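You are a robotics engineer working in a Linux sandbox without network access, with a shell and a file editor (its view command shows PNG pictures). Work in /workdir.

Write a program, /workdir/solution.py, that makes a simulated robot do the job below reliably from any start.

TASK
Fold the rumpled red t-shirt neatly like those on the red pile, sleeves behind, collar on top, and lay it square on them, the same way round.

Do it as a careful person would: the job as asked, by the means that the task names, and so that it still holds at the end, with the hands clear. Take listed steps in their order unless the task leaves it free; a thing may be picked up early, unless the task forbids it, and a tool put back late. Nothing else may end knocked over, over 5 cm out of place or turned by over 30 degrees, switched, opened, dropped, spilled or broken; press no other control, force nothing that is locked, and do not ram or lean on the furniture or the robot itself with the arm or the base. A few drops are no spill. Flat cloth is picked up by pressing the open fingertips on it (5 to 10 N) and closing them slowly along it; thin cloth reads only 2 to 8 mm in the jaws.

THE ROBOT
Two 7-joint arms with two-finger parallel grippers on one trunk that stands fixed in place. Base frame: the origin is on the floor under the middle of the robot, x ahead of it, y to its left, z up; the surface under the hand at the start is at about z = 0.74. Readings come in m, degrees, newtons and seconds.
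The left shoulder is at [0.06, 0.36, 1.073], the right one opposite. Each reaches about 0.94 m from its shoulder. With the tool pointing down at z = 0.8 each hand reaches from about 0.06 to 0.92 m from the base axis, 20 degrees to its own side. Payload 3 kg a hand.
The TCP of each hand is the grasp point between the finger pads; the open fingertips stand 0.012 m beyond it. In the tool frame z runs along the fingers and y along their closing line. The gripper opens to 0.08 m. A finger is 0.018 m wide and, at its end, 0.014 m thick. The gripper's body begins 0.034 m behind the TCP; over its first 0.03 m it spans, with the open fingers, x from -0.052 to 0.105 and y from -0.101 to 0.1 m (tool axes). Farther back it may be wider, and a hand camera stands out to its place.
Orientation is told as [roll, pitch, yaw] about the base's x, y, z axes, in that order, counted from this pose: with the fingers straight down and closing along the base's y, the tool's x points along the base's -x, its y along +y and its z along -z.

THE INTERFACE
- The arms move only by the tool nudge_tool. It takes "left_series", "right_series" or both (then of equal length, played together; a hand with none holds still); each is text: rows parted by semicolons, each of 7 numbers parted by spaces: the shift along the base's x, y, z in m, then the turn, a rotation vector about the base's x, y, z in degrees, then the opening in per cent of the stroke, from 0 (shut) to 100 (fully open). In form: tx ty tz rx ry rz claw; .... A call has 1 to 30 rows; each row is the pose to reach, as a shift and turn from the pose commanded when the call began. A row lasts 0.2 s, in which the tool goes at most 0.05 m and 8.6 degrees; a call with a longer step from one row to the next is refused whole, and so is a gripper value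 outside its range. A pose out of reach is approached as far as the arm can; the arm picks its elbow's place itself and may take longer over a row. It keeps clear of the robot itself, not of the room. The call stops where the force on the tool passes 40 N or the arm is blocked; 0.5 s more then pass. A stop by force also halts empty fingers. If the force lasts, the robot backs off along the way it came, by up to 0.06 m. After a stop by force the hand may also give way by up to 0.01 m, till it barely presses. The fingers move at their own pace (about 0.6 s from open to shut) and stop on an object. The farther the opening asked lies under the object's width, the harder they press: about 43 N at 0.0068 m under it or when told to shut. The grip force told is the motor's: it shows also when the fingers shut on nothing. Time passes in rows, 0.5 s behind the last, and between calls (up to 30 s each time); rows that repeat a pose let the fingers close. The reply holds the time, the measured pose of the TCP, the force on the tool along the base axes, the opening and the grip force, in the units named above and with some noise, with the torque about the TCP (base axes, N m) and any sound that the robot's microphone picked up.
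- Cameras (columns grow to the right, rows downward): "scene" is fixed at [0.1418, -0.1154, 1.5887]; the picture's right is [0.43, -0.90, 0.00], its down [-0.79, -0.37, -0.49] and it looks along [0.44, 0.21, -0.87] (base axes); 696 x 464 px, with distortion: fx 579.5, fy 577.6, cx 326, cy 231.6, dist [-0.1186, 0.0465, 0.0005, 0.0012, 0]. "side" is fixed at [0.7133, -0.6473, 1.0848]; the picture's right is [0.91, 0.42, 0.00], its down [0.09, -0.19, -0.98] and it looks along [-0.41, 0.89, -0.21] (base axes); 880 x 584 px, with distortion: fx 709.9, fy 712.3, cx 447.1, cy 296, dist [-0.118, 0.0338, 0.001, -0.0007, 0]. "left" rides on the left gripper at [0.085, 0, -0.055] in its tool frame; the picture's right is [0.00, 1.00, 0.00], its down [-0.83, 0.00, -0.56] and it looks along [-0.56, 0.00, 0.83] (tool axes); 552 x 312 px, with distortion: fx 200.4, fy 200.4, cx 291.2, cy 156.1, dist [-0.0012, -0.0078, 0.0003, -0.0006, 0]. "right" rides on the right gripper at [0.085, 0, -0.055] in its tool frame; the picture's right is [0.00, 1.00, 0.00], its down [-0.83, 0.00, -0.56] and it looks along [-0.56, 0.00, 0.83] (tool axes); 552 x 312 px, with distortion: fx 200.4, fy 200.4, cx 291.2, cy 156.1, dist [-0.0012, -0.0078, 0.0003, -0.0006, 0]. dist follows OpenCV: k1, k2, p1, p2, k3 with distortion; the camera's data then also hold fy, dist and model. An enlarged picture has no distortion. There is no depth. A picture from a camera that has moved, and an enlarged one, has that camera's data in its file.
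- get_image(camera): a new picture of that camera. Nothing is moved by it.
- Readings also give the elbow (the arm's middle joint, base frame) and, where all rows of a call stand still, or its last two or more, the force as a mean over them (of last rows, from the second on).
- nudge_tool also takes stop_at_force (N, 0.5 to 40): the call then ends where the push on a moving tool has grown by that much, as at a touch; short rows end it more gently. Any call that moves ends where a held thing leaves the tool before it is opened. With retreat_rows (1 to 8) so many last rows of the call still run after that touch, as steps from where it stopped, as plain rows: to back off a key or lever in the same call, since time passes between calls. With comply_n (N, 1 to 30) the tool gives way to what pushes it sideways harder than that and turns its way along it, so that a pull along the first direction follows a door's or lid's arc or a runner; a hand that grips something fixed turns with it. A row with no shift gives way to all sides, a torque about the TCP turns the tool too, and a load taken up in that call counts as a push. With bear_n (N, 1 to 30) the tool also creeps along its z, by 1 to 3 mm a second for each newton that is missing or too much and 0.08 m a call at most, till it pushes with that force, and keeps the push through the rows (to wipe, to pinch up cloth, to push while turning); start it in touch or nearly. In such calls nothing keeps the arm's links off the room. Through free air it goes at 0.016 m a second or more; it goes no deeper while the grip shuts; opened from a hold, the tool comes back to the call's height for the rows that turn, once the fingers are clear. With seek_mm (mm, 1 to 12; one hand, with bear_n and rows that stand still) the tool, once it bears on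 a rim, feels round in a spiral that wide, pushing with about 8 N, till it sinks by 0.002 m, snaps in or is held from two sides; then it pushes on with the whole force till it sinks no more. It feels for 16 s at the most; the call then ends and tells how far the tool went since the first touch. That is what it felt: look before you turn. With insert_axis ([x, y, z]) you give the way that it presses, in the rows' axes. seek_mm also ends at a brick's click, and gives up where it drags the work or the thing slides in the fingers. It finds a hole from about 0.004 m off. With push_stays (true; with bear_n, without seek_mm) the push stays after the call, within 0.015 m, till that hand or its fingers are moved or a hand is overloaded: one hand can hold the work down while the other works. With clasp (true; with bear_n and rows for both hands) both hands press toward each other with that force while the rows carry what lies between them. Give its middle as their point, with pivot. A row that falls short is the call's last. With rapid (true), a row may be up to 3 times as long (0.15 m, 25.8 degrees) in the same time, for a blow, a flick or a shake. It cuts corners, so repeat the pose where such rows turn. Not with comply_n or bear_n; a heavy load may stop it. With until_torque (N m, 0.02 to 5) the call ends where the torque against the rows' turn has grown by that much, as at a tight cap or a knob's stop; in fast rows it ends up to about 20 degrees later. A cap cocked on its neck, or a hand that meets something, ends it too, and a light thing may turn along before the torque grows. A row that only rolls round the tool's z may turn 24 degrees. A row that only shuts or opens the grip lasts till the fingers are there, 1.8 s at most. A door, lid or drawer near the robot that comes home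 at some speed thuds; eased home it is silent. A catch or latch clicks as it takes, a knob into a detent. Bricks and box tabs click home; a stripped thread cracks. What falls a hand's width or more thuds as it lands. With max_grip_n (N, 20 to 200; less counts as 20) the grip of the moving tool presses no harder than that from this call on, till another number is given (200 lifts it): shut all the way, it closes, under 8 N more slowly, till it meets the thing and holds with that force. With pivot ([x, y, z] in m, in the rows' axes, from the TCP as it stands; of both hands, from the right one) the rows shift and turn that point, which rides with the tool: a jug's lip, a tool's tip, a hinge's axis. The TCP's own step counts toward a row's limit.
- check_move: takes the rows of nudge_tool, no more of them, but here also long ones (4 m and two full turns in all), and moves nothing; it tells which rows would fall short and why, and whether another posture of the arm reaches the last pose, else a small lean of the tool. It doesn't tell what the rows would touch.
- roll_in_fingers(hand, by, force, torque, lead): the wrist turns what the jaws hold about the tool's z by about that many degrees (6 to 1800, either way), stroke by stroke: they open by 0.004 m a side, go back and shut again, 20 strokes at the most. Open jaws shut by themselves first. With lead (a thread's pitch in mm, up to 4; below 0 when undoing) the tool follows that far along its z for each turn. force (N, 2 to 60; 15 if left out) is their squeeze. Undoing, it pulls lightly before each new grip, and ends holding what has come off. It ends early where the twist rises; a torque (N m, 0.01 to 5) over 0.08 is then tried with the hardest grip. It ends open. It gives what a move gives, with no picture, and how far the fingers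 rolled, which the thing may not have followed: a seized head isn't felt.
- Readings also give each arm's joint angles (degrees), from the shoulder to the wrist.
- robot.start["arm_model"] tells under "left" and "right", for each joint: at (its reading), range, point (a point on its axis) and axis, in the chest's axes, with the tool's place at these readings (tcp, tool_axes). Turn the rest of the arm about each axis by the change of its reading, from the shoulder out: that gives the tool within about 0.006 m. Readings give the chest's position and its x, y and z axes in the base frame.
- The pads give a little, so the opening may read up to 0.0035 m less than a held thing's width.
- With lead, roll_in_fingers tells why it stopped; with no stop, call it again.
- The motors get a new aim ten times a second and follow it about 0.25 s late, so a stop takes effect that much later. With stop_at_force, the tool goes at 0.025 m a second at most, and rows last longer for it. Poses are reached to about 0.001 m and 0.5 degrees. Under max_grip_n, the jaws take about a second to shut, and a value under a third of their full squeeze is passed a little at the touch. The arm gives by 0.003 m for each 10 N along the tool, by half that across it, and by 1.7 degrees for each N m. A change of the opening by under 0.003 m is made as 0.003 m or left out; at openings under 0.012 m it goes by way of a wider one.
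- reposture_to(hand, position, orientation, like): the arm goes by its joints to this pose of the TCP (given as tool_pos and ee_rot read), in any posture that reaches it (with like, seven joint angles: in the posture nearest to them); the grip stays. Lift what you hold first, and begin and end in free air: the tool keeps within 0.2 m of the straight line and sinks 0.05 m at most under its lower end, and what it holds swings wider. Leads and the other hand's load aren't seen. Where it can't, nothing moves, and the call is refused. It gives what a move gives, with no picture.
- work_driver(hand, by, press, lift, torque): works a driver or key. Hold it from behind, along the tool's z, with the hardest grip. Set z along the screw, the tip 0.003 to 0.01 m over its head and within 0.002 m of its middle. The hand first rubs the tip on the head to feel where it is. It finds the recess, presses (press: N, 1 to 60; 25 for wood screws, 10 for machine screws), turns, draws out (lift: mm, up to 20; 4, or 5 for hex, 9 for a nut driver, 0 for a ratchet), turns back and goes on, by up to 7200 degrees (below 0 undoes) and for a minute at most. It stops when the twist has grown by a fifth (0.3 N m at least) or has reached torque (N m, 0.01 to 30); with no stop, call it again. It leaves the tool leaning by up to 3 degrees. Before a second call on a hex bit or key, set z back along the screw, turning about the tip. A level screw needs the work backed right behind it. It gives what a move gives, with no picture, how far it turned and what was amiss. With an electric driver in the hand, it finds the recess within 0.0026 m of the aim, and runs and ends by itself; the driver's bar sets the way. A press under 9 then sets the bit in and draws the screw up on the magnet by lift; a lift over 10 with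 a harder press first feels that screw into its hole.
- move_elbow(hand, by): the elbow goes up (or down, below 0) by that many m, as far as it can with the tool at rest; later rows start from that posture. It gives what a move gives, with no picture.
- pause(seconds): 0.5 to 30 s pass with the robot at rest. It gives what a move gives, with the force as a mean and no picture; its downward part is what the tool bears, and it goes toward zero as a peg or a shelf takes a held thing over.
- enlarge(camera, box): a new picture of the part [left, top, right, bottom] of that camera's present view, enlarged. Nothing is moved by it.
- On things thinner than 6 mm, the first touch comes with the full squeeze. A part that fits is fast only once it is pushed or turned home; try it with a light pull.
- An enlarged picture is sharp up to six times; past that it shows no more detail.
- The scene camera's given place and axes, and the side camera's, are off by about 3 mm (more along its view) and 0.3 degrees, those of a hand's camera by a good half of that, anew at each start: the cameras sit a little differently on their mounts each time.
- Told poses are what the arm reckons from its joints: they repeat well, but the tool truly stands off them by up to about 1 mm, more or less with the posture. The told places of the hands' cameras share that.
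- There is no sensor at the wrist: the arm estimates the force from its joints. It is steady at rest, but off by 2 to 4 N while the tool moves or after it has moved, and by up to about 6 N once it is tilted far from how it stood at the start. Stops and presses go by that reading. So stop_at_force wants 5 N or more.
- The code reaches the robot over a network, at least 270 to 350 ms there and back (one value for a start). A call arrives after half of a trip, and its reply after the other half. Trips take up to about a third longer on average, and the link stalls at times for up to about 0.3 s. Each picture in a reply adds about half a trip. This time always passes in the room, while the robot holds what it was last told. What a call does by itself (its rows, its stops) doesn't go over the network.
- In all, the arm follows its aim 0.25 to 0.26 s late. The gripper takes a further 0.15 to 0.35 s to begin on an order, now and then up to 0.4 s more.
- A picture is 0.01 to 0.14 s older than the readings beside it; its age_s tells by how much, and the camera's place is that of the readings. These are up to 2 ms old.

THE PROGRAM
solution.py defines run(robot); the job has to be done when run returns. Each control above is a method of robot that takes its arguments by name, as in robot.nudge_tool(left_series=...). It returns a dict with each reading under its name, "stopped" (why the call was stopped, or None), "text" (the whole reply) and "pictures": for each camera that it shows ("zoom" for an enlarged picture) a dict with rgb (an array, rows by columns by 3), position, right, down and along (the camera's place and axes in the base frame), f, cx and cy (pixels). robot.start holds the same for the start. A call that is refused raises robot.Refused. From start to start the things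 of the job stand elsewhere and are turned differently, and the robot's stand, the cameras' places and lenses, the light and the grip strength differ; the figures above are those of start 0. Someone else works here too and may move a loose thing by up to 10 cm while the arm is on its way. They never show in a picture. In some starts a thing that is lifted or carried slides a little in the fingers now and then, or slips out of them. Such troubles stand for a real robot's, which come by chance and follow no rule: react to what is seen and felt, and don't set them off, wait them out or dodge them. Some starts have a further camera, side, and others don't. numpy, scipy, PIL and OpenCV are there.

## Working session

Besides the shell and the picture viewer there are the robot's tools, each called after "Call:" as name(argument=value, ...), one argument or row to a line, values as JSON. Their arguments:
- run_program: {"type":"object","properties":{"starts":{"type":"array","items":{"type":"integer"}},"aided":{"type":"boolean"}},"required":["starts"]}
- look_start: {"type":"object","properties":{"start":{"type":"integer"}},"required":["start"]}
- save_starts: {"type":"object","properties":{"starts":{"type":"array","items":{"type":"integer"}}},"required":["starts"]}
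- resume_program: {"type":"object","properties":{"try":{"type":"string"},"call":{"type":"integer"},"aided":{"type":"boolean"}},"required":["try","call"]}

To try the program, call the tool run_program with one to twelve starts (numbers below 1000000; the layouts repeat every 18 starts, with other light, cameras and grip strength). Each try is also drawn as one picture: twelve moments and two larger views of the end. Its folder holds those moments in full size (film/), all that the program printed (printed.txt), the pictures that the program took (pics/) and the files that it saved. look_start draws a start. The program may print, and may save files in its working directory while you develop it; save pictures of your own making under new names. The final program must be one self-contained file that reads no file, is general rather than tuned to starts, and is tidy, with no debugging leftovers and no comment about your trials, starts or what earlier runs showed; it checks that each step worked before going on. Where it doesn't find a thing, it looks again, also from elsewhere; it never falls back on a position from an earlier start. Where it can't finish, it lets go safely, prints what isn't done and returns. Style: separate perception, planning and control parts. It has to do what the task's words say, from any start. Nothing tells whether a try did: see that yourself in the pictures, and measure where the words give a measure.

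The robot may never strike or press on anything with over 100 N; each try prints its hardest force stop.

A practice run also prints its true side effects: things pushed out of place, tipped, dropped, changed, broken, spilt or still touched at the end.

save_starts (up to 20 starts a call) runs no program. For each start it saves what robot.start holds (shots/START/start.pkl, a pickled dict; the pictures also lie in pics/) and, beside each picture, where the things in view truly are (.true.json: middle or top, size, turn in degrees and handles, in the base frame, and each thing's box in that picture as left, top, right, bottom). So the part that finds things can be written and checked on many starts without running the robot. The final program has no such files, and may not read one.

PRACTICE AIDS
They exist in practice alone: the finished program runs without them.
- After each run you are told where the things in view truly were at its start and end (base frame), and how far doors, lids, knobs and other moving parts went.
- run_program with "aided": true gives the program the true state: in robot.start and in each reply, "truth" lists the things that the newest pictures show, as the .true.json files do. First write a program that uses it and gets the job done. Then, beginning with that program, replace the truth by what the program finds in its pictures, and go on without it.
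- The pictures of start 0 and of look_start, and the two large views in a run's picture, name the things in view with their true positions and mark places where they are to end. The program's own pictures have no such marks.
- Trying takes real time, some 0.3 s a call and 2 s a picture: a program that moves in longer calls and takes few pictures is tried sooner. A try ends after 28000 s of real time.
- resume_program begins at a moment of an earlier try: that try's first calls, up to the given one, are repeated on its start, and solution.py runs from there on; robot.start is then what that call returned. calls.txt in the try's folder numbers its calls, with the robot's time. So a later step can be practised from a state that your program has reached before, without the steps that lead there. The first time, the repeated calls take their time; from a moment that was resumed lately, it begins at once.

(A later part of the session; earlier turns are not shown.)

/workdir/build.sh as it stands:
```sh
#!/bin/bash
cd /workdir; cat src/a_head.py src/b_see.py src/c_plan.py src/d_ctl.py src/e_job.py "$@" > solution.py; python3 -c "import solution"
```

```bash
cd /workdir && cat src/d_ctl.py src/e_job.py
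```

```text
# ---------------------------------------------------------------------------------------------------------------------
# Control
# ---------------------------------------------------------------------------------------------------------------------

class Trouble(Exception):
    """A step didn't work; the job lets go, looks and goes on from what it sees."""


class Arms:
    """Moves the hands through absolute poses and takes pictures."""
    ROW_WAY, ROW_TURN, CALL_ROWS = 0.047, 8.3, 30

    def __init__(self, robot):
        self.robot, self.readings = robot, robot.start
        self.yaw = {hand: -60 * SIDE[hand] for hand in HANDS}
        self.opening = {hand: min(100, self.gap(hand) / 0.0008) * (self.gap(hand) > 0.009) for hand in HANDS}

    def gap(self, hand):
        return self.readings[hand + "_finger_gap"]

    def holds(self, hand, thickness=0.0007):
        return self.opening[hand] == 0 and self.gap(hand) > thickness

    def pose(self, hand):
        turned = Rotation.from_euler("xyz", self.readings[hand + "_ee_rot"], degrees=True)
        fingers = turned.apply([0, 0, -1])
        lean = np.degrees(np.arccos(np.clip(-fingers[2], -1, 1))) * unit(heading(fingers))
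        now = pose(self.readings[hand + "_tool_pos"], self.readings[hand + "_tool_pos"][2], 0, self.opening[hand], lean)
        yaw = heading((rotation(now).inv() * turned).apply([1, 0, 0]))
        now[YAW] = self.yaw[hand] + wrap(yaw - self.yaw[hand])
        return now

    @staticmethod
    def series(start, rows):
        back = rotation(start).inv()
        return ";".join("%.4f %.4f %.4f %.2f %.2f %.2f %.1f" % (
            *(row - start)[PLACE], *(rotation(row) * back).as_rotvec(degrees=True), row[OPENING]) for row in rows)

    def play(self, rows, **options):
        """Runs rows of poses; raises Trouble where they are stopped or fall short."""
        for first in range(0, len(next(iter(rows.values()))), self.CALL_ROWS):
            part = {hand: poses[first:first + self.CALL_ROWS] for hand, poses in rows.items()}
            texts = {hand + "_series": self.series(rows[hand][first - 1] if first else self.pose(hand), poses)
                     for hand, poses in part.items()}
            try:
                self.readings = self.robot.nudge_tool(**texts, **options)
            except self.robot.Refused as refusal:
                raise Trouble(f"a move was refused: {refusal}") from refusal
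            for hand, poses in part.items():
                self.yaw[hand], self.opening[hand] = poses[-1][YAW], poses[-1][OPENING]
            if self.readings["stopped"]:
                raise Trouble(f"a move was stopped: {self.readings['stopped']}")
            if "out of reach" in self.readings["text"]:
                raise Trouble("a move fell short")

    def move(self, paths, way=ROW_WAY, settle=0, **options):
        """Takes the hands together through equally many poses, by straight lines."""
        rows = {hand: [self.pose(hand)] for hand in paths}
        for targets in zip(*paths.values()):
            steps = [target - rows[hand][-1] for hand, target in zip(paths, targets)]
            count = int(max(max(np.linalg.norm(step[PLACE]) / way,
                                (abs(step[YAW]) + np.linalg.norm(step[LEAN])) / self.ROW_TURN) for step in steps)) + 1
            for hand, target in zip(paths, targets):
                rows[hand].extend(np.linspace(rows[hand][-1], target, count + 1)[1:])
        self.play({hand: poses[1:] + poses[-1:] * settle for hand, poses in rows.items()}, **options)

    def reposture(self, hand, target):
        """Takes an arm by its joints to a pose, with its elbow up."""
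        try:
            self.readings = self.robot.reposture_to(
                hand=hand, position=target[PLACE].tolist(), like=[float(q) for q in posture(hand, target)],
                orientation=rotation(target).as_euler("xyz", degrees=True).tolist())
        except self.robot.Refused as refusal:
            raise Trouble(f"the {hand} arm finds no way: {refusal}") from refusal
        self.yaw[hand] = target[YAW]
        if self.readings["stopped"]:
            raise Trouble(f"a move was stopped: {self.readings['stopped']}")

    def go(self, hand, target):
        """Takes a hand through free air to a pose."""
        if self.pose(hand)[HEIGHT] < PILE_Z + 0.05:
            self.move({hand: [lifted(hand, self.pose(hand), 0.09)]})
        if np.abs(self.pose(hand) - target)[:OPENING] @ [1, 1, 1, 0.001, 0.001, 0.001] > 0.008:
            self.reposture(hand, target)

    def keep_elbow_in(self):
        """Brings the left elbow back above its arm where it has drifted outward."""
        if self.readings["left_elbow"][1] > ELBOW_ROOM:
            self.reposture("left", self.pose("left"))

    def open(self, hands, opening):
        rows = {hand: [changed(self.pose(hand), opening=opening)] for hand in hands if self.opening[hand] != opening}
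        if rows:
            self.play(rows)

    def pinch(self, poses, middle):
        """Presses the open fingertips on the cloth and closes them. A hand that gets too little tries again, nearer
        to the garment's middle."""
        trying = poses
        for attempt in range(3):
            if attempt:
                self.move({hand: [changed(self.pose(hand), opening=PINCH_OPENING), changed(target, rise=0.02)]
                           for hand, target in trying.items()}, way=0.01)
            self.move({hand: [target] for hand, target in trying.items()}, way=0.035)
            closing = {hand: [self.pose(hand)] * 2 + [changed(self.pose(hand), opening=0)] for hand in trying}
            self.play(closing, bear_n=7)
            trying = {hand: changed(target, 0.006 * unit(heading(middle - target[:2])))
                      for hand, target in trying.items() if not self.holds(hand, 0.0014)}
            if not trying:
                break
        self.check_hold(poses)

    def check_hold(self, hands):
        for hand in hands:
            if not self.holds(hand):
                raise Trouble(f"the {hand} hand holds no cloth")

    def carry(self, paths, ends, **options):
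        """Moves with cloth in the hands. Where only one of two loses it, the other still takes it to its end pose."""
        try:
            self.move(paths, **options)
            self.check_hold(paths)
        except Trouble:
            if len(paths) == 2 and self.holds("left") != self.holds("right"):
                self.move({hand: [ends[hand]] for hand in paths}, way=0.03)
            raise

    def release(self, hands, onward, stroke):
        """Opens the hands, each about its inner finger, strokes the freed edge flat along a heading, and lifts off."""
        paths = {}
        for hand in hands:
            opened = changed(self.pose(hand), 0.0004 * RELEASE_OPENING * unit(onward), opening=RELEASE_OPENING)
            paths[hand] = [in_reach(hand, changed(opened, way * unit(onward), rise))
                           for way, rise in ((0, 0), (0, 0), (stroke, 0), (stroke, 0.035))]
            paths[hand].append(lifted(hand, paths[hand][-1], 0.055))
        self.move(paths, way=0.02)

    def let_go(self):
        """Opens the hands where they are and takes them up. An arm that was stopped first gets its elbow clear."""
        for hand in HANDS if self.readings["stopped"] else ():
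            with suppress(self.robot.Refused):
                self.readings = self.robot.move_elbow(hand=hand, by=0.15)
        for hand in HANDS:
            with suppress(Trouble):
                self.open([hand], RELEASE_OPENING)
                if self.pose(hand)[HEIGHT] < PILE_Z + 0.1:
                    raised = in_reach(hand, changed(self.pose(hand), rise=0.035))
                    self.move({hand: [raised, lifted(hand, raised, 0.055)]})

    def picture(self, camera):
        return self.robot.get_image(camera=camera)["pictures"][camera]

    def close_up(self, camera, picture, points):
        """An enlarged picture of the part of a camera's view that holds the points."""
        pixels, size = project(picture, points), np.array(picture["rgb"].shape[1::-1])
        low, high = np.clip(pixels.min(axis=0), 0, size - 20), np.clip(pixels.max(axis=0), 20, size)
        return self.robot.enlarge(camera=camera, box=[int(k) for k in (*low, *high)])["pictures"]["zoom"]


# ---------------------------------------------------------------------------------------------------------------------
# The job
# ---------------------------------------------------------------------------------------------------------------------

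class Job:
    """Looks, takes the shirt one step further from the state it is seen in, and looks again."""
    ROUNDS = 72
    LOOKOUTS = np.array([(0.55, -0.03), (0.7, 0.1), (0.45, -0.15), (0.45, 0.1)])

    def __init__(self, robot):
        self.arms = Arms(robot)
        self.shirt_at = self.pile_at = self.site = self.pile = None
        self.as_seen = None     # the table in the fixed camera at the last look
        self.carried = None     # the packet, once it is on its way to the pile
        self.spoilt = False     # whether the packet was taken off the pile to be folded anew
        self.spent = []         # pairs of places by which the shirt was just hung, or couldn't be
        self.hangs = self.hangs_in_a_row = self.alarms = self.tugs = self.take_offs = 0
        self.undone = "the shirt and the pile aren't found"

    # Looking

    def pictures_from(self, point, height):
        """Takes a hand above a point, the nearer one if it can. Gives it, and the pictures of its camera and the
        other hand's."""
        for hand in HANDS if point[1] > 0.13 else HANDS[::-1]:
            with suppress(Trouble):
                self.arms.go(OTHER[hand], parking(OTHER[hand]))
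                self.arms.go(hand, viewpoint(hand, point, height))
                self.arms.open([hand], 100)
                self.as_seen = table_view([self.arms.picture("scene")])
                return hand, [self.arms.picture(hand), self.arms.picture(OTHER[hand])]
            if self.arms.readings["stopped"]:
                break
        raise Trouble("neither hand gets to a place to look from")

    def detail(self, hand, picture, garment, z, without=None):
        """The garment again, from an enlarged picture."""
        low, high = garment.outline.min(axis=0) - 0.03, garment.outline.max(axis=0) + 0.03
        box = np.array([(x, y, z) for x in (low[0], high[0]) for y in (low[1], high[1])])
        garments = TopView([self.arms.close_up(hand, picture, box), picture], z, low, high).garments(without)
        if not garments:
            raise Trouble("the cloth doesn't show in the enlarged picture")
        return garments[0]

    def survey(self):
        """Finds the pile by its print, the shirt, and the clear part of the table."""
        for lookout in self.LOOKOUTS:
            _, pictures = self.pictures_from(lookout, 0.53)
            garments = table_view(pictures).garments()
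            if len(garments) >= 2:
                pile = max(garments, key=Garment.print_area)
                shirt = next(garment for garment in garments if garment is not pile)
                self.shirt_at, self.pile_at = shirt.centre, pile.centre
                self.arms.go("right", parking("right"))
                self.site = find_site(table_view([self.arms.picture("right"), *pictures]), shirt, pile)
                return self.measure_pile()
        raise Trouble("the shirt and the pile aren't both in view")

    def look(self):
        """The shirt from close by. It is looked for where it should be, then from elsewhere."""
        for lookout in self.LOOKOUTS:
            aimed = self.shirt_at
            hand, pictures = self.pictures_from(aimed, 0.53)
            view = table_view(pictures)
            pile, *others = sorted(view.garments(), key=lambda g: distance(g.centre, self.pile_at)) or [None]
            if others:
                self.pile_at, self.site = pile.centre, self.site._replace(left=pile.outline[:, 1].min())
            touched = None if others else self.pile
            shirt = max(others or view.garments(touched), key=lambda g: g.area, default=None)
            self.shirt_at = shirt.centre if shirt else lookout
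            if shirt and distance(shirt.centre, aimed) < 0.09:
                return self.detail(hand, pictures[0], shirt, CLOTH_Z, touched)
        raise Trouble("the shirt isn't in view")

    def look_at_pile(self, z):
        """The pile's top from close by, and whether another garment lies apart from it."""
        for _ in range(3):
            aimed = self.pile_at
            hand, pictures = self.pictures_from(aimed - (0, 0.05), 0.45)
            garments = TopView(pictures[:1], z, aimed - 0.35, aimed + 0.35, 0.002).garments()
            pile = min(garments, key=lambda g: distance(g.centre, aimed), default=None)
            self.pile_at = pile.centre if pile else aimed + (0.05, 0)
            if pile and distance(pile.centre, aimed) < 0.06:
                return self.detail(hand, pictures[0], pile, z), len(table_view(pictures[:1]).garments()) > 1
        raise Trouble("the pile isn't in view")

    def measure_pile(self):
        pile = measure_packet(self.look_at_pile(PILE_Z - 0.005)[0])
        if not pile:
            raise Trouble("the pile's edges aren't made out")
        self.pile = pile

    # Steps

    def take(self, pinches, middle):
        """Pinches the cloth, unless something has been moved since the last look."""
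        for hand in HANDS:
            if hand not in pinches:
                self.arms.go(hand, parking(hand))
        for hand in sorted(pinches, reverse=True):
            self.arms.go(hand, lifted(hand, pinches[hand], 0.09))
        self.arms.open(pinches, PINCH_OPENING)
        if self.alarms < 3 and self.as_seen.differs(table_view([self.arms.picture("scene")])):
            self.alarms, self.spent = self.alarms + 1, []
            raise Trouble("something on the table has been moved")
        self.alarms = 0
        self.arms.pinch(pinches, middle)

    def hang_and_lay(self, shirt, move):
        arms, paths = self.arms, move.paths
        ends = {hand: path[-1] for hand, path in paths.items()}
        self.take(move.pinches, shirt.centre)
        self.shirt_at = np.mean([path[k][:2] for path in paths.values() for k in (0, -1)], axis=0)
        slack = (paths["right"][0] - paths["left"][0])[:2] * 0.055
        rise = {hand: np.linspace(changed(arms.pose(hand), rise=0.11), changed(paths[hand][0], SIDE[hand] * slack), 7)
                for hand in HANDS}
        close_by = distance(paths["left"][0][:2], ROBOT_SHOULDER["left"][:2]) < 0.45
        for stage in ([0, 3], [4], [5], [6]) if close_by else ([0, 6],):
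            arms.carry({hand: rise[hand][stage] for hand in HANDS}, ends)
            arms.keep_elbow_in()
        arms.carry({hand: paths[hand][:1] for hand in HANDS}, ends, way=0.008, settle=3)
        arms.carry({hand: paths[hand][1:] for hand in HANDS}, ends, way=0.03)
        arms.release(HANDS, move.onward, 0.025)
        self.spent, self.spoilt = [ends], False

    def carry_out(self, move, middle, way, stroke):
        """Takes the cloth along the paths and lets it go. A hand that is done first makes way for the other; one that
        is left alone by a slip lays the cloth back where it took it."""
        paths = move.paths
        ends = {hand: changed(pinch, -0.01 * unit(move.onward), 0.008, 0) for hand, pinch in move.pinches.items()}
        self.take(move.pinches, middle)
        while paths:
            count = min(map(len, paths.values()))
            self.arms.carry({hand: path[:count] for hand, path in paths.items()}, ends, way=way)
            done = [hand for hand in paths if len(paths[hand]) == count]
            self.arms.release(done, move.onward, stroke)
            paths = {hand: path[count:] for hand, path in paths.items() if hand not in done}
            if paths:
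                self.arms.go(done[0], parking(done[0]))

    def spread(self, shirt, top, face_down):
        """Hangs the shirt up and lays it out. It is hung by its shoulders where that leaves it face down, but not
        again and again, and not again where its collar is tucked under. Else it is hung by a side, if possible by
        corners that leave room between the hands."""
        self.undone = "the shirt doesn't lie flat and isn't folded"
        if top and (abs(wrap(top.frame.angle)) > 90) == face_down:
            tucked = shirt.gaps(top.frame, NECK_EDGE).mean() > 0.007 or over_edge(top, self.site)
            if self.hangs_in_a_row < (1 if tucked else 3):
                self.hangs, self.hangs_in_a_row = self.hangs + 1, self.hangs_in_a_row + 1
                return self.hang_and_lay(shirt, plan_shoulder_hang(top, self.site))
        self.hangs_in_a_row = 0
        pairs = chain(side_corners(shirt, top.frame, face_down) if top else (), cuff_and_hem_corners(shirt))
        for corners in sorted(pairs, key=lambda pair: distance(pair[0].point, pair[1].point) < 0.225):
            move = plan_side_hang(*corners, self.site)
            if within_reach(move.pinches) and not any(alike(move.pinches, places) for places in self.spent):
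                self.spent.append(move.pinches)
                return self.hang_and_lay(shirt, move)
        self.spent = []
        raise Trouble("the shirt shows no corners to lift it by")

    def fold(self, shirt, body):
        self.undone, self.spent, self.hangs, self.hangs_in_a_row = "the shirt is only partly folded", [], 0, 0
        if len(body.folded) < 2:
            self.carry_out(plan_side_fold(shirt, body, self.pile.width, self.site), shirt.centre, 0.03, 0.005)
        else:
            self.carry_out(plan_half_fold(shirt, body.frame, self.site), shirt.centre, 0.03, 0.005)
            self.shirt_at = body.frame.world((-0.75 * LENGTH, 0))

    def transfer(self, shirt, packet):
        self.undone = "the folded shirt isn't on the pile"
        self.measure_pile()
        self.carried = packet
        self.carry_out(plan_transfer(packet, self.pile, self.site), shirt.centre, 0.02, 0)

    def take_off(self, packet, pile):
        self.undone, self.spoilt = "the shirt has to be folded anew", True
        self.take_offs, self.tugs = self.take_offs + 1, 0
        move = plan_take_off(packet, pile, self.site)
        self.carry_out(move, packet.corners().mean(axis=0), 0.02, 0)
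        self.shirt_at = move.paths["left"][-1][:2] - 0.11 * unit(move.onward)

    def square_up(self, heap):
        """Checks how the packet lies on the pile and draws it straighter. Where that isn't enough, it is taken off
        again. Tells whether no more is to be done."""
        packet = find_on_pile(heap, self.pile, self.carried)
        pile = self.pile = pile_under(heap, self.pile, packet)
        misfit = max(packet.misfit(pile), overhang(heap, pile) - 0.003)
        self.undone = f"the shirt lies {misfit:.3f} m off the pile's edges" if misfit > 0.025 else None
        if misfit > 0.12:
            move = plan_transfer(packet, pile, self.site)
        else:
            move = plan_tug(packet, pile) if misfit > 0.018 else None
        if move and self.tugs < 4:
            self.tugs += 1
            self.carry_out(move, packet.corners().mean(axis=0), 0.012, 0)
        elif self.undone and self.take_offs < 2:
            self.take_off(packet, pile)
        else:
            return True
        return False

    def advance(self):
        """Takes the next step. Tells whether no more is to be done."""
        if not self.pile:
            self.survey()
        if self.carried:
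            heap, apart = self.look_at_pile(PILE_Z + 0.012)
            if not apart:
                return self.square_up(heap)
        shirt = self.look()
        packet = measure_packet(shirt) if shirt.area < 0.045 and not self.spoilt else None
        if packet and packet.resembles(self.pile):
            self.transfer(shirt, packet)
            return False
        self.carried = None
        face_down = shirt.print_area() < 0.0002
        body = find_open_body(shirt) or find_folded_body(shirt, self.pile.width / 2 + 0.003, FOLDING_ANGLES[1])
        top = top_of(shirt, body.frame) if body and not body.folded else find_top(shirt)
        placed = body and face_down and abs(wrap(body.frame.angle - FOLDING_ANGLES[1])) < 20
        if placed and (body.smooth or body.straight and self.hangs >= 4):
            self.fold(shirt, body)
        else:
            self.spread(shirt, top, face_down)
        return False

    def run(self):
        for _ in range(self.ROUNDS):
            try:
                if self.advance():
                    break
            except Trouble as trouble:
                print(f"Letting go to look again: {trouble}.")
                self.arms.let_go()
            except (ValueError, IndexError, self.arms.robot.Refused) as error:
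                print(f"Looking again, as the picture was of no use: {error}.")
                self.arms.let_go()
        for hand in HANDS:
            with suppress(Trouble):
                self.arms.go(hand, parking(hand))
        print(f"Not done: {self.undone}." if self.undone else "The shirt lies folded on the pile.")


def run(robot):
    Job(robot).run()
```

```bash
cd /workdir && cat pks.py | head -60; timeout 500 python3 pks.py '046_*' '047_*' 2>&1 | tail -40
```

```text
src=open('hv2.py').read(); exec(src.split("tiles=[]")[0].replace('S=640','S=640'))
rows=[]
for pat in ('036_*','043_*','045_*','046_*','047_*'):
  for d in sorted(glob.glob('runs/'+pat)):
    L=[l for l in open(d+'/log.txt').read().split('\n') if l.startswith('> ')]; hf=None; B=measure_packet(garment(d+'/v01.npz'))
    for i,l in enumerate(L):
        if l.startswith('> detail'):
            n=int(l.split()[2])
            if hf==n-1:
                g=garment(d+'/v%02d.npz'%n); A=measure_packet(g)
                if not A: print(d,n,'none'); continue
                lo,hi=np.percentile(A.ink,(2,98),axis=0); e=np.array([A.length-B.length,A.width-B.width,A.length-hi[0]-B.length+np.percentile(B.ink[:,0],98),(lo[1]+hi[1])/2])*1e3; pt=(np.ptp(A.outline[:,1])-B.width)*1e3; fl=cv2.contourArea(A.outline.astype(np.float32))/(A.length*A.width)
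                rows.append((d[6:8]+'/'+d[14:],n,int(d[14:])%18,*e,pt,fl,A.resembles(B),draw(g,A.frame,0,'%s %s L%d'%(d[6:8]+'/'+d[14:],'' if A.resembles(B) else 'REJ',int(d[14:])%18))))
        if l.startswith('> plan_half_fold'): hf=n
import pickle; pickle.dump(rows,open('/tmp/pks.pkl','wb'))
X=np.array([r[3:9] for r in rows]); print(len(rows)); print(np.percentile(X,(5,25,50,75,95),axis=0).round(2))
T=[]
for r in rows:
    if not r[9] or abs(r[6])>12: print('%s v%d L%d len %.0f wid %.0f top %.0f off %.0f ptp %.0f fill %.2f %s'%r[:10]); T.append(r[10])
C=10; T+=[T[0]*0]*(-len(T)%C); cv2.imwrite('view/a.png',np.vstack([np.hstack(T[i:i+C]) for i in range(0,len(T),C)])[...,::-1])
runs/043_start389 9 none
77
[[-17.94  -0.62 -20.92  -5.45   4.75   0.92]
 [ -8.56   4.34 -11.2    0.39  11.37   0.93]
 [  0.54   9.44  -3.84   4.28  15.95   0.95]
 [  4.39  12.82  -1.31   7.88  18.74   0.96]
 [ 11.66  21.5    3.99  14.26  29.6    0.98]]
43/379 v7 L1 len 2 wid 9 top -2 off 14 ptp 12 fill 0.95 True
43/385 v7 L7 len -23 wid 4 top -20 off 15 ptp 13 fill 0.98 True
43/389 v10 L11 len 11 wid -7 top -3 off 14 ptp 1 fill 0.96 True
45/421 v7 L7 len -28 wid 41 top -5 off -22 ptp 45 fill 0.93 False
45/421 v27 L7 len -18 wid 6 top -31 off -2 ptp 32 fill 0.99 False
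45/421 v36 L7 len 6 wid 24 top -2 off 4 ptp 32 fill 0.92 False
45/427 v9 L13 len 2 wid 4 top -3 off 16 ptp 18 fill 0.95 True
45/427 v20 L13 len -5 wid -4 top -4 off 13 ptp 3 fill 0.95 True
45/439 v7 L7 len -10 wid 49 top -23 off -19 ptp 56 fill 0.91 False
47/487 v7 L1 len 4 wid 21 top 9 off 1 ptp 29 fill 0.94 False
47/491 v7 L5 len 2 wid 7 top -4 off 13 ptp 16 fill 0.95 True
47/503 v7 L17 len 6 wid 22 top 4 off 23 ptp 24 fill 0.92 False
47/511 v7 L7 len -9 wid -3 top -7 off 22 ptp 6 fill 0.98 False
```

```bash
cd /workdir && cp -r src src_048 && ./build.sh && wc -l solution.py && md5sum solution.py && grep -n "open(\|np.save\|pickle\|print(" solution.py; python3 -m pyflakes solution.py 2>/dev/null
```

```text
1269 solution.py
f4ce836ab8152af60cbedfdfb02214cb  solution.py
957:    def open(self, hands, opening):
1011:                self.open([hand], RELEASE_OPENING)
1054:                self.arms.open([hand], 100)
1127:        self.arms.open(pinches, PINCH_OPENING)
1257:                print(f"Letting go to look again: {trouble}.")
1260:                print(f"Looking again, as the picture was of no use: {error}.")
1265:        print(f"Not done: {self.undone}." if self.undone else "The shirt lies folded on the pile.")
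```

Call:
run_program(
  starts=[522,523,524,525,526,527,528,529,530,531,532,533],
)

```text
start 522: the program ran to its end; ended at 243 s after 119 calls; force stops 0; side effects: none; picture: runs/048_start522/film.png
truly, at the start (base frame, m): red t-shirt middle [0.508, -0.003, 0.756], its own corners (two of the hem, then the upper outer ends) [[0.432, -0.048, 0.742], [0.603, -0.127, 0.752], [0.59, -0.022, 0.749], [0.538, 0.106, 0.741]], the middle of its top edge [0.59, -0.052, 0.747], 36% lying open; folded red t-shirt middle [0.607, 0.269, 0.77], turned -88.0 degrees; folded red t-shirt middle [0.613, 0.274, 0.75], turned -90.0 degrees; red clamp bar middle [0.522, -0.497, 0.758], turned 0.0 degrees; bar rest middle [0.522, -0.525, 0.746], turned -90.0 degrees
truly, at the end (base frame, m): red t-shirt middle [0.598, 0.267, 0.793], its own corners (two of the hem, then the upper outer ends) [[0.684, 0.291, 0.79], [0.687, 0.232, 0.789], [0.615, 0.3, 0.8], [0.607, 0.243, 0.786]], the middle of its top edge [0.692, 0.268, 0.788], 28% lying open; folded red t-shirt middle [0.606, 0.269, 0.77], turned -88.0 degrees
The shirt lies folded on the pile.

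start 523: the program ran to its end; ended at 269 s after 136 calls; force stops 0; side effects: none; picture: runs/048_start523/film.png
truly, at the start (base frame, m): red t-shirt middle [0.604, 0.048, 0.756], its own corners (two of the hem, then the upper outer ends) [[0.549, -0.022, 0.742], [0.738, -0.032, 0.752], [0.688, 0.061, 0.749], [0.591, 0.16, 0.741]], the middle of its top edge [0.698, 0.033, 0.747], 36% lying open; folded red t-shirt middle [0.585, 0.383, 0.77], turned -72.0 degrees; red clamp bar middle [0.522, -0.447, 0.758], turned 0.0 degrees; folded red t-shirt middle [0.588, 0.393, 0.75], turned -74.0 degrees; bar rest middle [0.522, -0.475, 0.746], turned -90.0 degrees; cork strip middle [0.522, -0.503, 0.755], turned 0.0 degrees
truly, at the end (base frame, m): red t-shirt middle [0.574, 0.376, 0.793], its own corners (two of the hem, then the upper outer ends) [[0.653, 0.414, 0.787], [0.663, 0.37, 0.789], [0.556, 0.396, 0.797], [0.593, 0.34, 0.79]], the middle of its top edge [0.669, 0.402, 0.788], 27% lying open; folded red t-shirt middle [0.585, 0.383, 0.77], turned -72.0 degrees; red clamp bar middle [0.522, -0.447, 0.758], turned 0.0 degrees; folded red t-shirt middle [0.588, 0.393, 0.75], turned -74.0 degrees
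The shirt lies folded on the pile.

start 524: the program ran to its end; ended at 232 s after 119 calls; force stops 0; side effects: none; picture: runs/048_start524/film.png
truly, at the start (base frame, m): red t-shirt middle [0.566, -0.026, 0.756], its own corners (two of the hem, then the upper outer ends) [[0.521, -0.102, 0.742], [0.709, -0.089, 0.752], [0.648, -0.003, 0.749], [0.54, 0.083, 0.741]], the middle of its top edge [0.662, -0.03, 0.747], 36% lying open; folded red t-shirt middle [0.608, 0.283, 0.77], turned -114.0 degrees; folded red t-shirt middle [0.611, 0.285, 0.75], turned -116.0 degrees; red clamp bar middle [0.522, -0.497, 0.758], turned 0.0 degrees; bar rest middle [0.522, -0.525, 0.746], turned -90.0 degrees; cork strip middle [0.522, -0.553, 0.755], turned 0.0 degrees
truly, at the end (base frame, m): red t-shirt middle [0.602, 0.289, 0.793], its own corners (two of the hem, then the upper outer ends) [[0.683, 0.269, 0.792], [0.657, 0.225, 0.79], [0.642, 0.296, 0.793], [0.597, 0.25, 0.789]], the middle of its top edge [0.693, 0.258, 0.789], 27% lying open; folded red t-shirt middle [0.608, 0.283, 0.77], turned -113.0 degrees
The shirt lies folded on the pile.

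start 525: the program ran to its end; ended at 490 s after 238 calls; force stops 0; side effects: none; picture: runs/048_start525/film.png
truly, at the start (base frame, m): red t-shirt middle [0.498, -0.024, 0.756], its own corners (two of the hem, then the upper outer ends) [[0.416, -0.06, 0.742], [0.577, -0.159, 0.752], [0.577, -0.054, 0.749], [0.54, 0.079, 0.741]], the middle of its top edge [0.573, -0.083, 0.747], 36% lying open; red clamp bar middle [0.472, -0.447, 0.758], turned 0.0 degrees; bar rest middle [0.472, -0.475, 0.746], turned -90.0 degrees; cork strip middle [0.472, -0.503, 0.755], turned 0.0 degrees; folded red t-shirt middle [0.417, 0.387, 0.77], turned -91.0 degrees; folded red t-shirt middle [0.422, 0.392, 0.75], turned -93.0 degrees
truly, at the end (base frame, m): red t-shirt middle [0.399, 0.387, 0.794], its own corners (two of the hem, then the upper outer ends) [[0.481, 0.408, 0.791], [0.479, 0.353, 0.79], [0.42, 0.4, 0.805], [0.398, 0.413, 0.792]], the middle of its top edge [0.49, 0.396, 0.788], 25% lying open; folded red t-shirt middle [0.416, 0.388, 0.77], turned -91.0 degrees; folded red t-shirt middle [0.422, 0.392, 0.75], turned -93.0 degrees; red clamp bar middle [0.472, -0.447, 0.758], turned 0.0 degrees; bar rest middle [0.472, -0.475, 0.746], turned -90.0 degrees; cork strip middle [0.472, -0.503, 0.755], turned 0.0 degrees
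The shirt lies folded on the pile.

start 526: the program ran to its end; ended at 262 s after 136 calls; force stops 0; side effects: none; picture: runs/048_start526/film.png
truly, at the start (base frame, m): red t-shirt middle [0.504, 0.09, 0.756], its own corners (two of the hem, then the upper outer ends) [[0.42, 0.062, 0.742], [0.571, -0.052, 0.752], [0.581, 0.053, 0.749], [0.556, 0.189, 0.741]], the middle of its top edge [0.574, 0.025, 0.747], 36% lying open; folded red t-shirt middle [0.507, 0.34, 0.77], turned -127.0 degrees; folded red t-shirt middle [0.507, 0.344, 0.75], turned -130.0 degrees; red clamp bar middle [0.472, -0.397, 0.758], turned 0.0 degrees
truly, at the end (base frame, m): red t-shirt middle [0.504, 0.338, 0.793], its own corners (two of the hem, then the upper outer ends) [[0.586, 0.303, 0.788], [0.55, 0.269, 0.789], [0.531, 0.355, 0.797], [0.492, 0.298, 0.789]], the middle of its top edge [0.585, 0.28, 0.785], 27% lying open; folded red t-shirt middle [0.506, 0.342, 0.77], turned -127.0 degrees; red clamp bar middle [0.472, -0.397, 0.758], turned 0.0 degrees; folded red t-shirt middle [0.507, 0.344, 0.75], turned -130.0 degrees; cork strip middle [0.472, -0.453, 0.755], turned 0.0 degrees; bar rest middle [0.472, -0.425, 0.746], turned -90.0 degrees
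The shirt lies folded on the pile.

start 527: the program ran to its end; ended at 352 s after 170 calls; force stops 0; side effects: none; picture: runs/048_start527/film.png
truly, at the start (base frame, m): red t-shirt middle [0.579, 0.05, 0.756], its own corners (two of the hem, then the upper outer ends) [[0.513, -0.01, 0.742], [0.697, -0.051, 0.752], [0.663, 0.048, 0.749], [0.585, 0.162, 0.741]], the middle of its top edge [0.669, 0.019, 0.747], 36% lying open; folded red t-shirt middle [0.489, 0.354, 0.77], turned -112.0 degrees; folded red t-shirt middle [0.492, 0.356, 0.75], turned -115.0 degrees; red clamp bar middle [0.522, -0.447, 0.758], turned 0.0 degrees; bar rest middle [0.522, -0.475, 0.746], turned -90.0 degrees; cork strip middle [0.522, -0.503, 0.755], turned 0.0 degrees
truly, at the end (base frame, m): red t-shirt middle [0.489, 0.358, 0.794], its own corners (two of the hem, then the upper outer ends) [[0.586, 0.341, 0.789], [0.569, 0.299, 0.79], [0.477, 0.35, 0.795], [0.469, 0.366, 0.785]], the middle of its top edge [0.575, 0.328, 0.787], 29% lying open; folded red t-shirt middle [0.489, 0.354, 0.77], turned -112.0 degrees; folded red t-shirt middle [0.492, 0.356, 0.75], turned -115.0 degrees; red clamp bar middle [0.522, -0.447, 0.758], turned 0.0 degrees
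The shirt lies folded on the pile.

start 528: the program ran to its end; ended at 246 s after 122 calls; force stops 0; side effects: none; picture: runs/048_start528/film.png
truly, at the start (base frame, m): red t-shirt middle [0.509, -0.001, 0.756], its own corners (two of the hem, then the upper outer ends) [[0.451, -0.069, 0.742], [0.639, -0.089, 0.752], [0.593, 0.006, 0.749], [0.503, 0.11, 0.741]], the middle of its top edge [0.602, -0.022, 0.747], 37% lying open; folded red t-shirt middle [0.554, 0.351, 0.77], turned -59.0 degrees; folded red t-shirt middle [0.554, 0.357, 0.75], turned -61.0 degrees; red clamp bar middle [0.472, -0.447, 0.758], turned 0.0 degrees; bar rest middle [0.472, -0.475, 0.746], turned -90.0 degrees; cork strip middle [0.472, -0.503, 0.755], turned 0.0 degrees
truly, at the end (base frame, m): red t-shirt middle [0.551, 0.349, 0.793], its own corners (two of the hem, then the upper outer ends) [[0.61, 0.424, 0.787], [0.639, 0.355, 0.79], [0.549, 0.371, 0.801], [0.509, 0.361, 0.786]], the middle of its top edge [0.634, 0.395, 0.788], 29% lying open; folded red t-shirt middle [0.546, 0.354, 0.77], turned -57.0 degrees; red clamp bar middle [0.472, -0.447, 0.758], turned 0.0 degrees; folded red t-shirt middle [0.554, 0.357, 0.75], turned -61.0 degrees; bar rest middle [0.472, -0.475, 0.746], turned -90.0 degrees; cork strip middle [0.472, -0.503, 0.755], turned 0.0 degrees
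The shirt lies folded on the pile.

start 529: the program ran to its end; ended at 1076 s after 483 calls; force stops 0; side effects: none; picture: runs/048_start529/film.png
truly, at the start (base frame, m): red t-shirt middle [0.682, 0.0, 0.756], its own corners (two of the hem, then the upper outer ends) [[0.611, -0.052, 0.742], [0.79, -0.113, 0.752], [0.766, -0.01, 0.749], [0.7, 0.111, 0.741]], the middle of its top edge [0.769, -0.04, 0.747], 36% lying open; folded red t-shirt middle [0.777, 0.395, 0.77], turned -74.0 degrees; folded red t-shirt middle [0.781, 0.405, 0.75], turned -76.0 degrees; red clamp bar middle [0.672, -0.447, 0.758], turned 0.0 degrees; bar rest middle [0.672, -0.475, 0.746], turned -90.0 degrees; cork strip middle [0.672, -0.503, 0.755], turned 0.0 degrees
truly, at the end (base frame, m): red t-shirt middle [0.769, 0.394, 0.792], its own corners (two of the hem, then the upper outer ends) [[0.832, 0.433, 0.79], [0.851, 0.382, 0.79], [0.791, 0.416, 0.792], [0.809, 0.375, 0.789]], the middle of its top edge [0.868, 0.411, 0.782], 29% lying open
Letting go to look again: the left arm finds no way: it found no way there; nothing moved.
Letting go to look again: the left arm finds no way: it found no way there; nothing moved.
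The shirt lies folded on the pile.

start 530: the program ran to its end; ended at 245 s after 123 calls; force stops 0; side effects: none; picture: runs/048_start530/film.png
truly, at the start (base frame, m): red t-shirt middle [0.543, 0.038, 0.756], its own corners (two of the hem, then the upper outer ends) [[0.457, 0.015, 0.742], [0.601, -0.107, 0.752], [0.617, -0.003, 0.749], [0.601, 0.134, 0.741]], the middle of its top edge [0.608, -0.031, 0.747], 37% lying open; folded red t-shirt middle [0.467, 0.285, 0.77], turned -79.0 degrees; folded red t-shirt middle [0.472, 0.295, 0.75], turned -82.0 degrees; red clamp bar middle [0.472, -0.447, 0.758], turned 0.0 degrees; bar rest middle [0.472, -0.475, 0.746], turned -90.0 degrees; cork strip middle [0.472, -0.503, 0.755], turned 0.0 degrees
truly, at the end (base frame, m): red t-shirt middle [0.468, 0.288, 0.793], its own corners (two of the hem, then the upper outer ends) [[0.559, 0.319, 0.796], [0.562, 0.268, 0.79], [0.48, 0.306, 0.799], [0.458, 0.29, 0.785]], the middle of its top edge [0.555, 0.309, 0.797], 27% lying open; folded red t-shirt middle [0.467, 0.285, 0.77], turned -79.0 degrees; folded red t-shirt middle [0.472, 0.295, 0.75], turned -82.0 degrees; red clamp bar middle [0.472, -0.447, 0.758], turned 0.0 degrees; bar rest middle [0.472, -0.475, 0.746], turned -90.0 degrees; cork strip middle [0.472, -0.503, 0.755], turned 0.0 degrees
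The shirt lies folded on the pile.

start 531: the program ran to its end; ended at 394 s after 187 calls; force stops 0; side effects: none; picture: runs/048_start531/film.png
truly, at the start (base frame, m): red t-shirt middle [0.552, 0.112, 0.756], its own corners (two of the hem, then the upper outer ends) [[0.492, 0.046, 0.742], [0.679, 0.02, 0.752], [0.637, 0.117, 0.749], [0.549, 0.224, 0.741]], the middle of its top edge [0.645, 0.088, 0.747], 36% lying open; folded red t-shirt middle [0.653, 0.429, 0.77], turned -60.0 degrees; folded red t-shirt middle [0.654, 0.436, 0.75], turned -63.0 degrees; red clamp bar middle [0.572, -0.347, 0.758], turned 0.0 degrees; bar rest middle [0.572, -0.375, 0.746], turned -90.0 degrees; cork strip middle [0.572, -0.403, 0.755], turned 0.0 degrees
truly, at the end (base frame, m): red t-shirt middle [0.646, 0.429, 0.793], its own corners (two of the hem, then the upper outer ends) [[0.704, 0.507, 0.804], [0.735, 0.441, 0.789], [0.648, 0.46, 0.792], [0.672, 0.425, 0.785]], the middle of its top edge [0.716, 0.476, 0.787], 28% lying open; red clamp bar middle [0.572, -0.347, 0.758], turned 0.0 degrees; cork strip middle [0.572, -0.403, 0.755], turned 0.0 degrees; bar rest middle [0.572, -0.375, 0.746], turned -90.0 degrees
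The shirt lies folded on the pile.

start 532: the program ran to its end; ended at 231 s after 119 calls; force stops 0; side effects: none; picture: runs/048_start532/film.png
truly, at the start (base frame, m): red t-shirt middle [0.568, -0.011, 0.756], its own corners (two of the hem, then the upper outer ends) [[0.495, -0.062, 0.742], [0.673, -0.126, 0.752], [0.651, -0.023, 0.749], [0.588, 0.099, 0.741]], the middle of its top edge [0.653, -0.053, 0.747], 37% lying open; folded red t-shirt middle [0.497, 0.392, 0.77], turned -96.0 degrees; folded red t-shirt middle [0.502, 0.396, 0.75], turned -98.0 degrees; red clamp bar middle [0.572, -0.447, 0.758], turned 0.0 degrees; bar rest middle [0.572, -0.475, 0.746], turned -90.0 degrees; cork strip middle [0.572, -0.503, 0.755], turned 0.0 degrees
truly, at the end (base frame, m): red t-shirt middle [0.496, 0.39, 0.793], its own corners (two of the hem, then the upper outer ends) [[0.595, 0.404, 0.796], [0.574, 0.335, 0.792], [0.507, 0.413, 0.794], [0.494, 0.378, 0.796]], the middle of its top edge [0.585, 0.38, 0.789], 28% lying open; folded red t-shirt middle [0.497, 0.392, 0.77], turned -96.0 degrees; folded red t-shirt middle [0.502, 0.396, 0.75], turned -98.0 degrees; red clamp bar middle [0.572, -0.447, 0.758], turned 0.0 degrees
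The shirt lies folded on the pile.

start 533: the program ran to its end; ended at 262 s after 136 calls; force stops 0; side effects: none; picture: runs/048_start533/film.png
truly, at the start (base frame, m): red t-shirt middle [0.505, 0.039, 0.756], its own corners (two of the hem, then the upper outer ends) [[0.441, -0.023, 0.742], [0.626, -0.06, 0.752], [0.589, 0.039, 0.749], [0.508, 0.151, 0.741]], the middle of its top edge [0.596, 0.01, 0.747], 37% lying open; folded red t-shirt middle [0.489, 0.362, 0.77], turned -101.0 degrees; folded red t-shirt middle [0.493, 0.365, 0.75], turned -103.0 degrees; red clamp bar middle [0.472, -0.497, 0.758], turned 0.0 degrees; bar rest middle [0.472, -0.525, 0.746], turned -90.0 degrees; cork strip middle [0.472, -0.553, 0.755], turned 0.0 degrees
truly, at the end (base frame, m): red t-shirt middle [0.492, 0.358, 0.793], its own corners (two of the hem, then the upper outer ends) [[0.58, 0.348, 0.787], [0.564, 0.294, 0.792], [0.496, 0.382, 0.798], [0.514, 0.334, 0.785]], the middle of its top edge [0.589, 0.339, 0.788], 28% lying open; folded red t-shirt middle [0.488, 0.362, 0.77], turned -101.0 degrees; folded red t-shirt middle [0.493, 0.365, 0.75], turned -103.0 degrees
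The shirt lies folded on the pile.
```

```bash
cd /workdir && cat ev.py | head -70; python3 ev.py '048_*'
```

```text
# ev.py runs: end state of clean-build runs from their saved zoom pictures -> view/a.png
import sys,glob,json
from PIL import Image
for f in ('a_head','b_see'): exec(open(f'/workdir/src/{f}.py').read())
src=open('/workdir/pl.py').read(); exec(src[src.index('def ring'):src.index('tiles=[]')])
def pic(f):
    p=json.load(open(f[:-4]+'.json')); p['rgb']=np.array(Image.open(f).convert('RGB')); return p
def mid(p,z):
    h,w=p['rgb'].shape[:2]; r=np.array(p['along'])+np.array(p['right'])*(w/2-p['cx'])/p['f']+np.array(p['down'])*(h/2-p['cy'])/p['f']
    return (np.array(p['position'])+r*(z-p['position'][2])/r[2])[:2]
def gar(p,z):
    c=mid(p,z); return TopView([p],z,c-0.2,c+0.2).garments()[0]
tiles=[]; both='-p' in sys.argv
for pat in sys.argv[1:]:
  for d in sorted(glob.glob('runs/'+pat)):
    P=[pic(f) for f in sorted(glob.glob(d+'/pics/*_zoom.png'),key=lambda f:int(f.split('/')[-1].split('_')[0]))]
    last=mid(P[-1],PILE_Z); far=[i for i,p in enumerate(P) if distance(mid(p,PILE_Z),last)>0.13]
    k=far[-1]
    if k+2>=len(P): print(d,'no transfer'); continue
    pk,pile,end=gar(P[k],CLOTH_Z),gar(P[k+1],PILE_Z-0.005),gar(P[-1],PILE_Z+0.012); A,B=measure_packet(pk),measure_packet(pile)
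    E=find_on_pile(end,B,A); loc=B.frame.local(end.outline)
    side=lambda a,s:(s*loc[np.abs(loc[:,0]-a)<0.012,1]).max()-B.width/2
    print('%s looks %2d/%d pile %.0fx%.0f hd %3.0f pk %.0fx%.0f | ang %3.0f mis %2.0f | over L %3.0f %3.0f R %3.0f %3.0f fold %3.0f top %3.0f'%(d[5:],len(P),len(P)-k-2,B.length*1e3,B.width*1e3,B.frame.angle,A.length*1e3,A.width*1e3,wrap(E.frame.angle-B.frame.angle),E.misfit(B)*1e3,*(1e3*np.array([side(0.03,1),side(0.15,1),side(0.03,-1),side(0.15,-1),-loc[:,0].min(),loc[:,0].max()-B.length]))))
    if both: tiles.append(draw(pk,A.frame,(B.length,B.width),d[5:]))
    tiles.append(draw(end,B.frame,(B.length,B.width),d[5:]))
C=6; tiles+=[tiles[0]*0]*(-len(tiles)%C if len(tiles)>C else 0)
cv2.imwrite('view/a.png',np.vstack([np.hstack(tiles[i:i+C]) for i in range(0,len(tiles),C)])[...,::-1])
048_start522 looks  9/1 pile 187x167 hd   1 pk 189x178 | ang   1 mis  5 | over L   2   5 R   5   8 fold   2 top  -3
048_start523 looks 10/1 pile 189x170 hd  18 pk 180x173 | ang  -2 mis  6 | over L   3  -2 R   3   3 fold   5 top  -2
048_start524 looks  9/1 pile 188x169 hd -24 pk 177x175 | ang   1 mis  5 | over L   4  10 R  -4  -2 fold   5 top   6
048_start525 looks 16/1 pile 190x169 hd  -0 pk 198x163 | ang  -1 mis 11 | over L  -1   4 R  -4   1 fold  11 top  -4
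048_start526 looks 10/1 pile 187x167 hd -38 pk 184x174 | ang   0 mis 11 | over L   1   1 R  -1   5 fold  -1 top   9
048_start527 looks 12/1 pile 188x169 hd -23 pk 184x181 | ang   4 mis 15 | over L   7  13 R   3  -0 fold  -2 top   9
048_start528 looks  9/1 pile 190x170 hd  31 pk 182x181 | ang   1 mis  4 | over L   8   6 R  10   7 fold   3 top  11
048_start529 looks 30/1 pile 190x170 hd  15 pk 202x172 | ang   0 mis  2 | over L   5   4 R   4   3 fold   5 top   3
048_start530 looks  9/1 pile 187x168 hd  10 pk 190x176 | ang  -1 mis 10 | over L   9   6 R  -1   6 fold  -2 top   7
048_start531 looks 13/1 pile 188x168 hd  30 pk 180x175 | ang   1 mis  6 | over L   5  12 R   1   4 fold   2 top   2
048_start532 looks  9/1 pile 189x170 hd  -6 pk 188x174 | ang  -2 mis 11 | over L   1  -1 R  -1  13 fold  -2 top   6
048_start533 looks 10/1 pile 190x171 hd -11 pk 183x182 | ang  -3 mis 17 | over L   6   5 R   1  11 fold  -2 top  14
```

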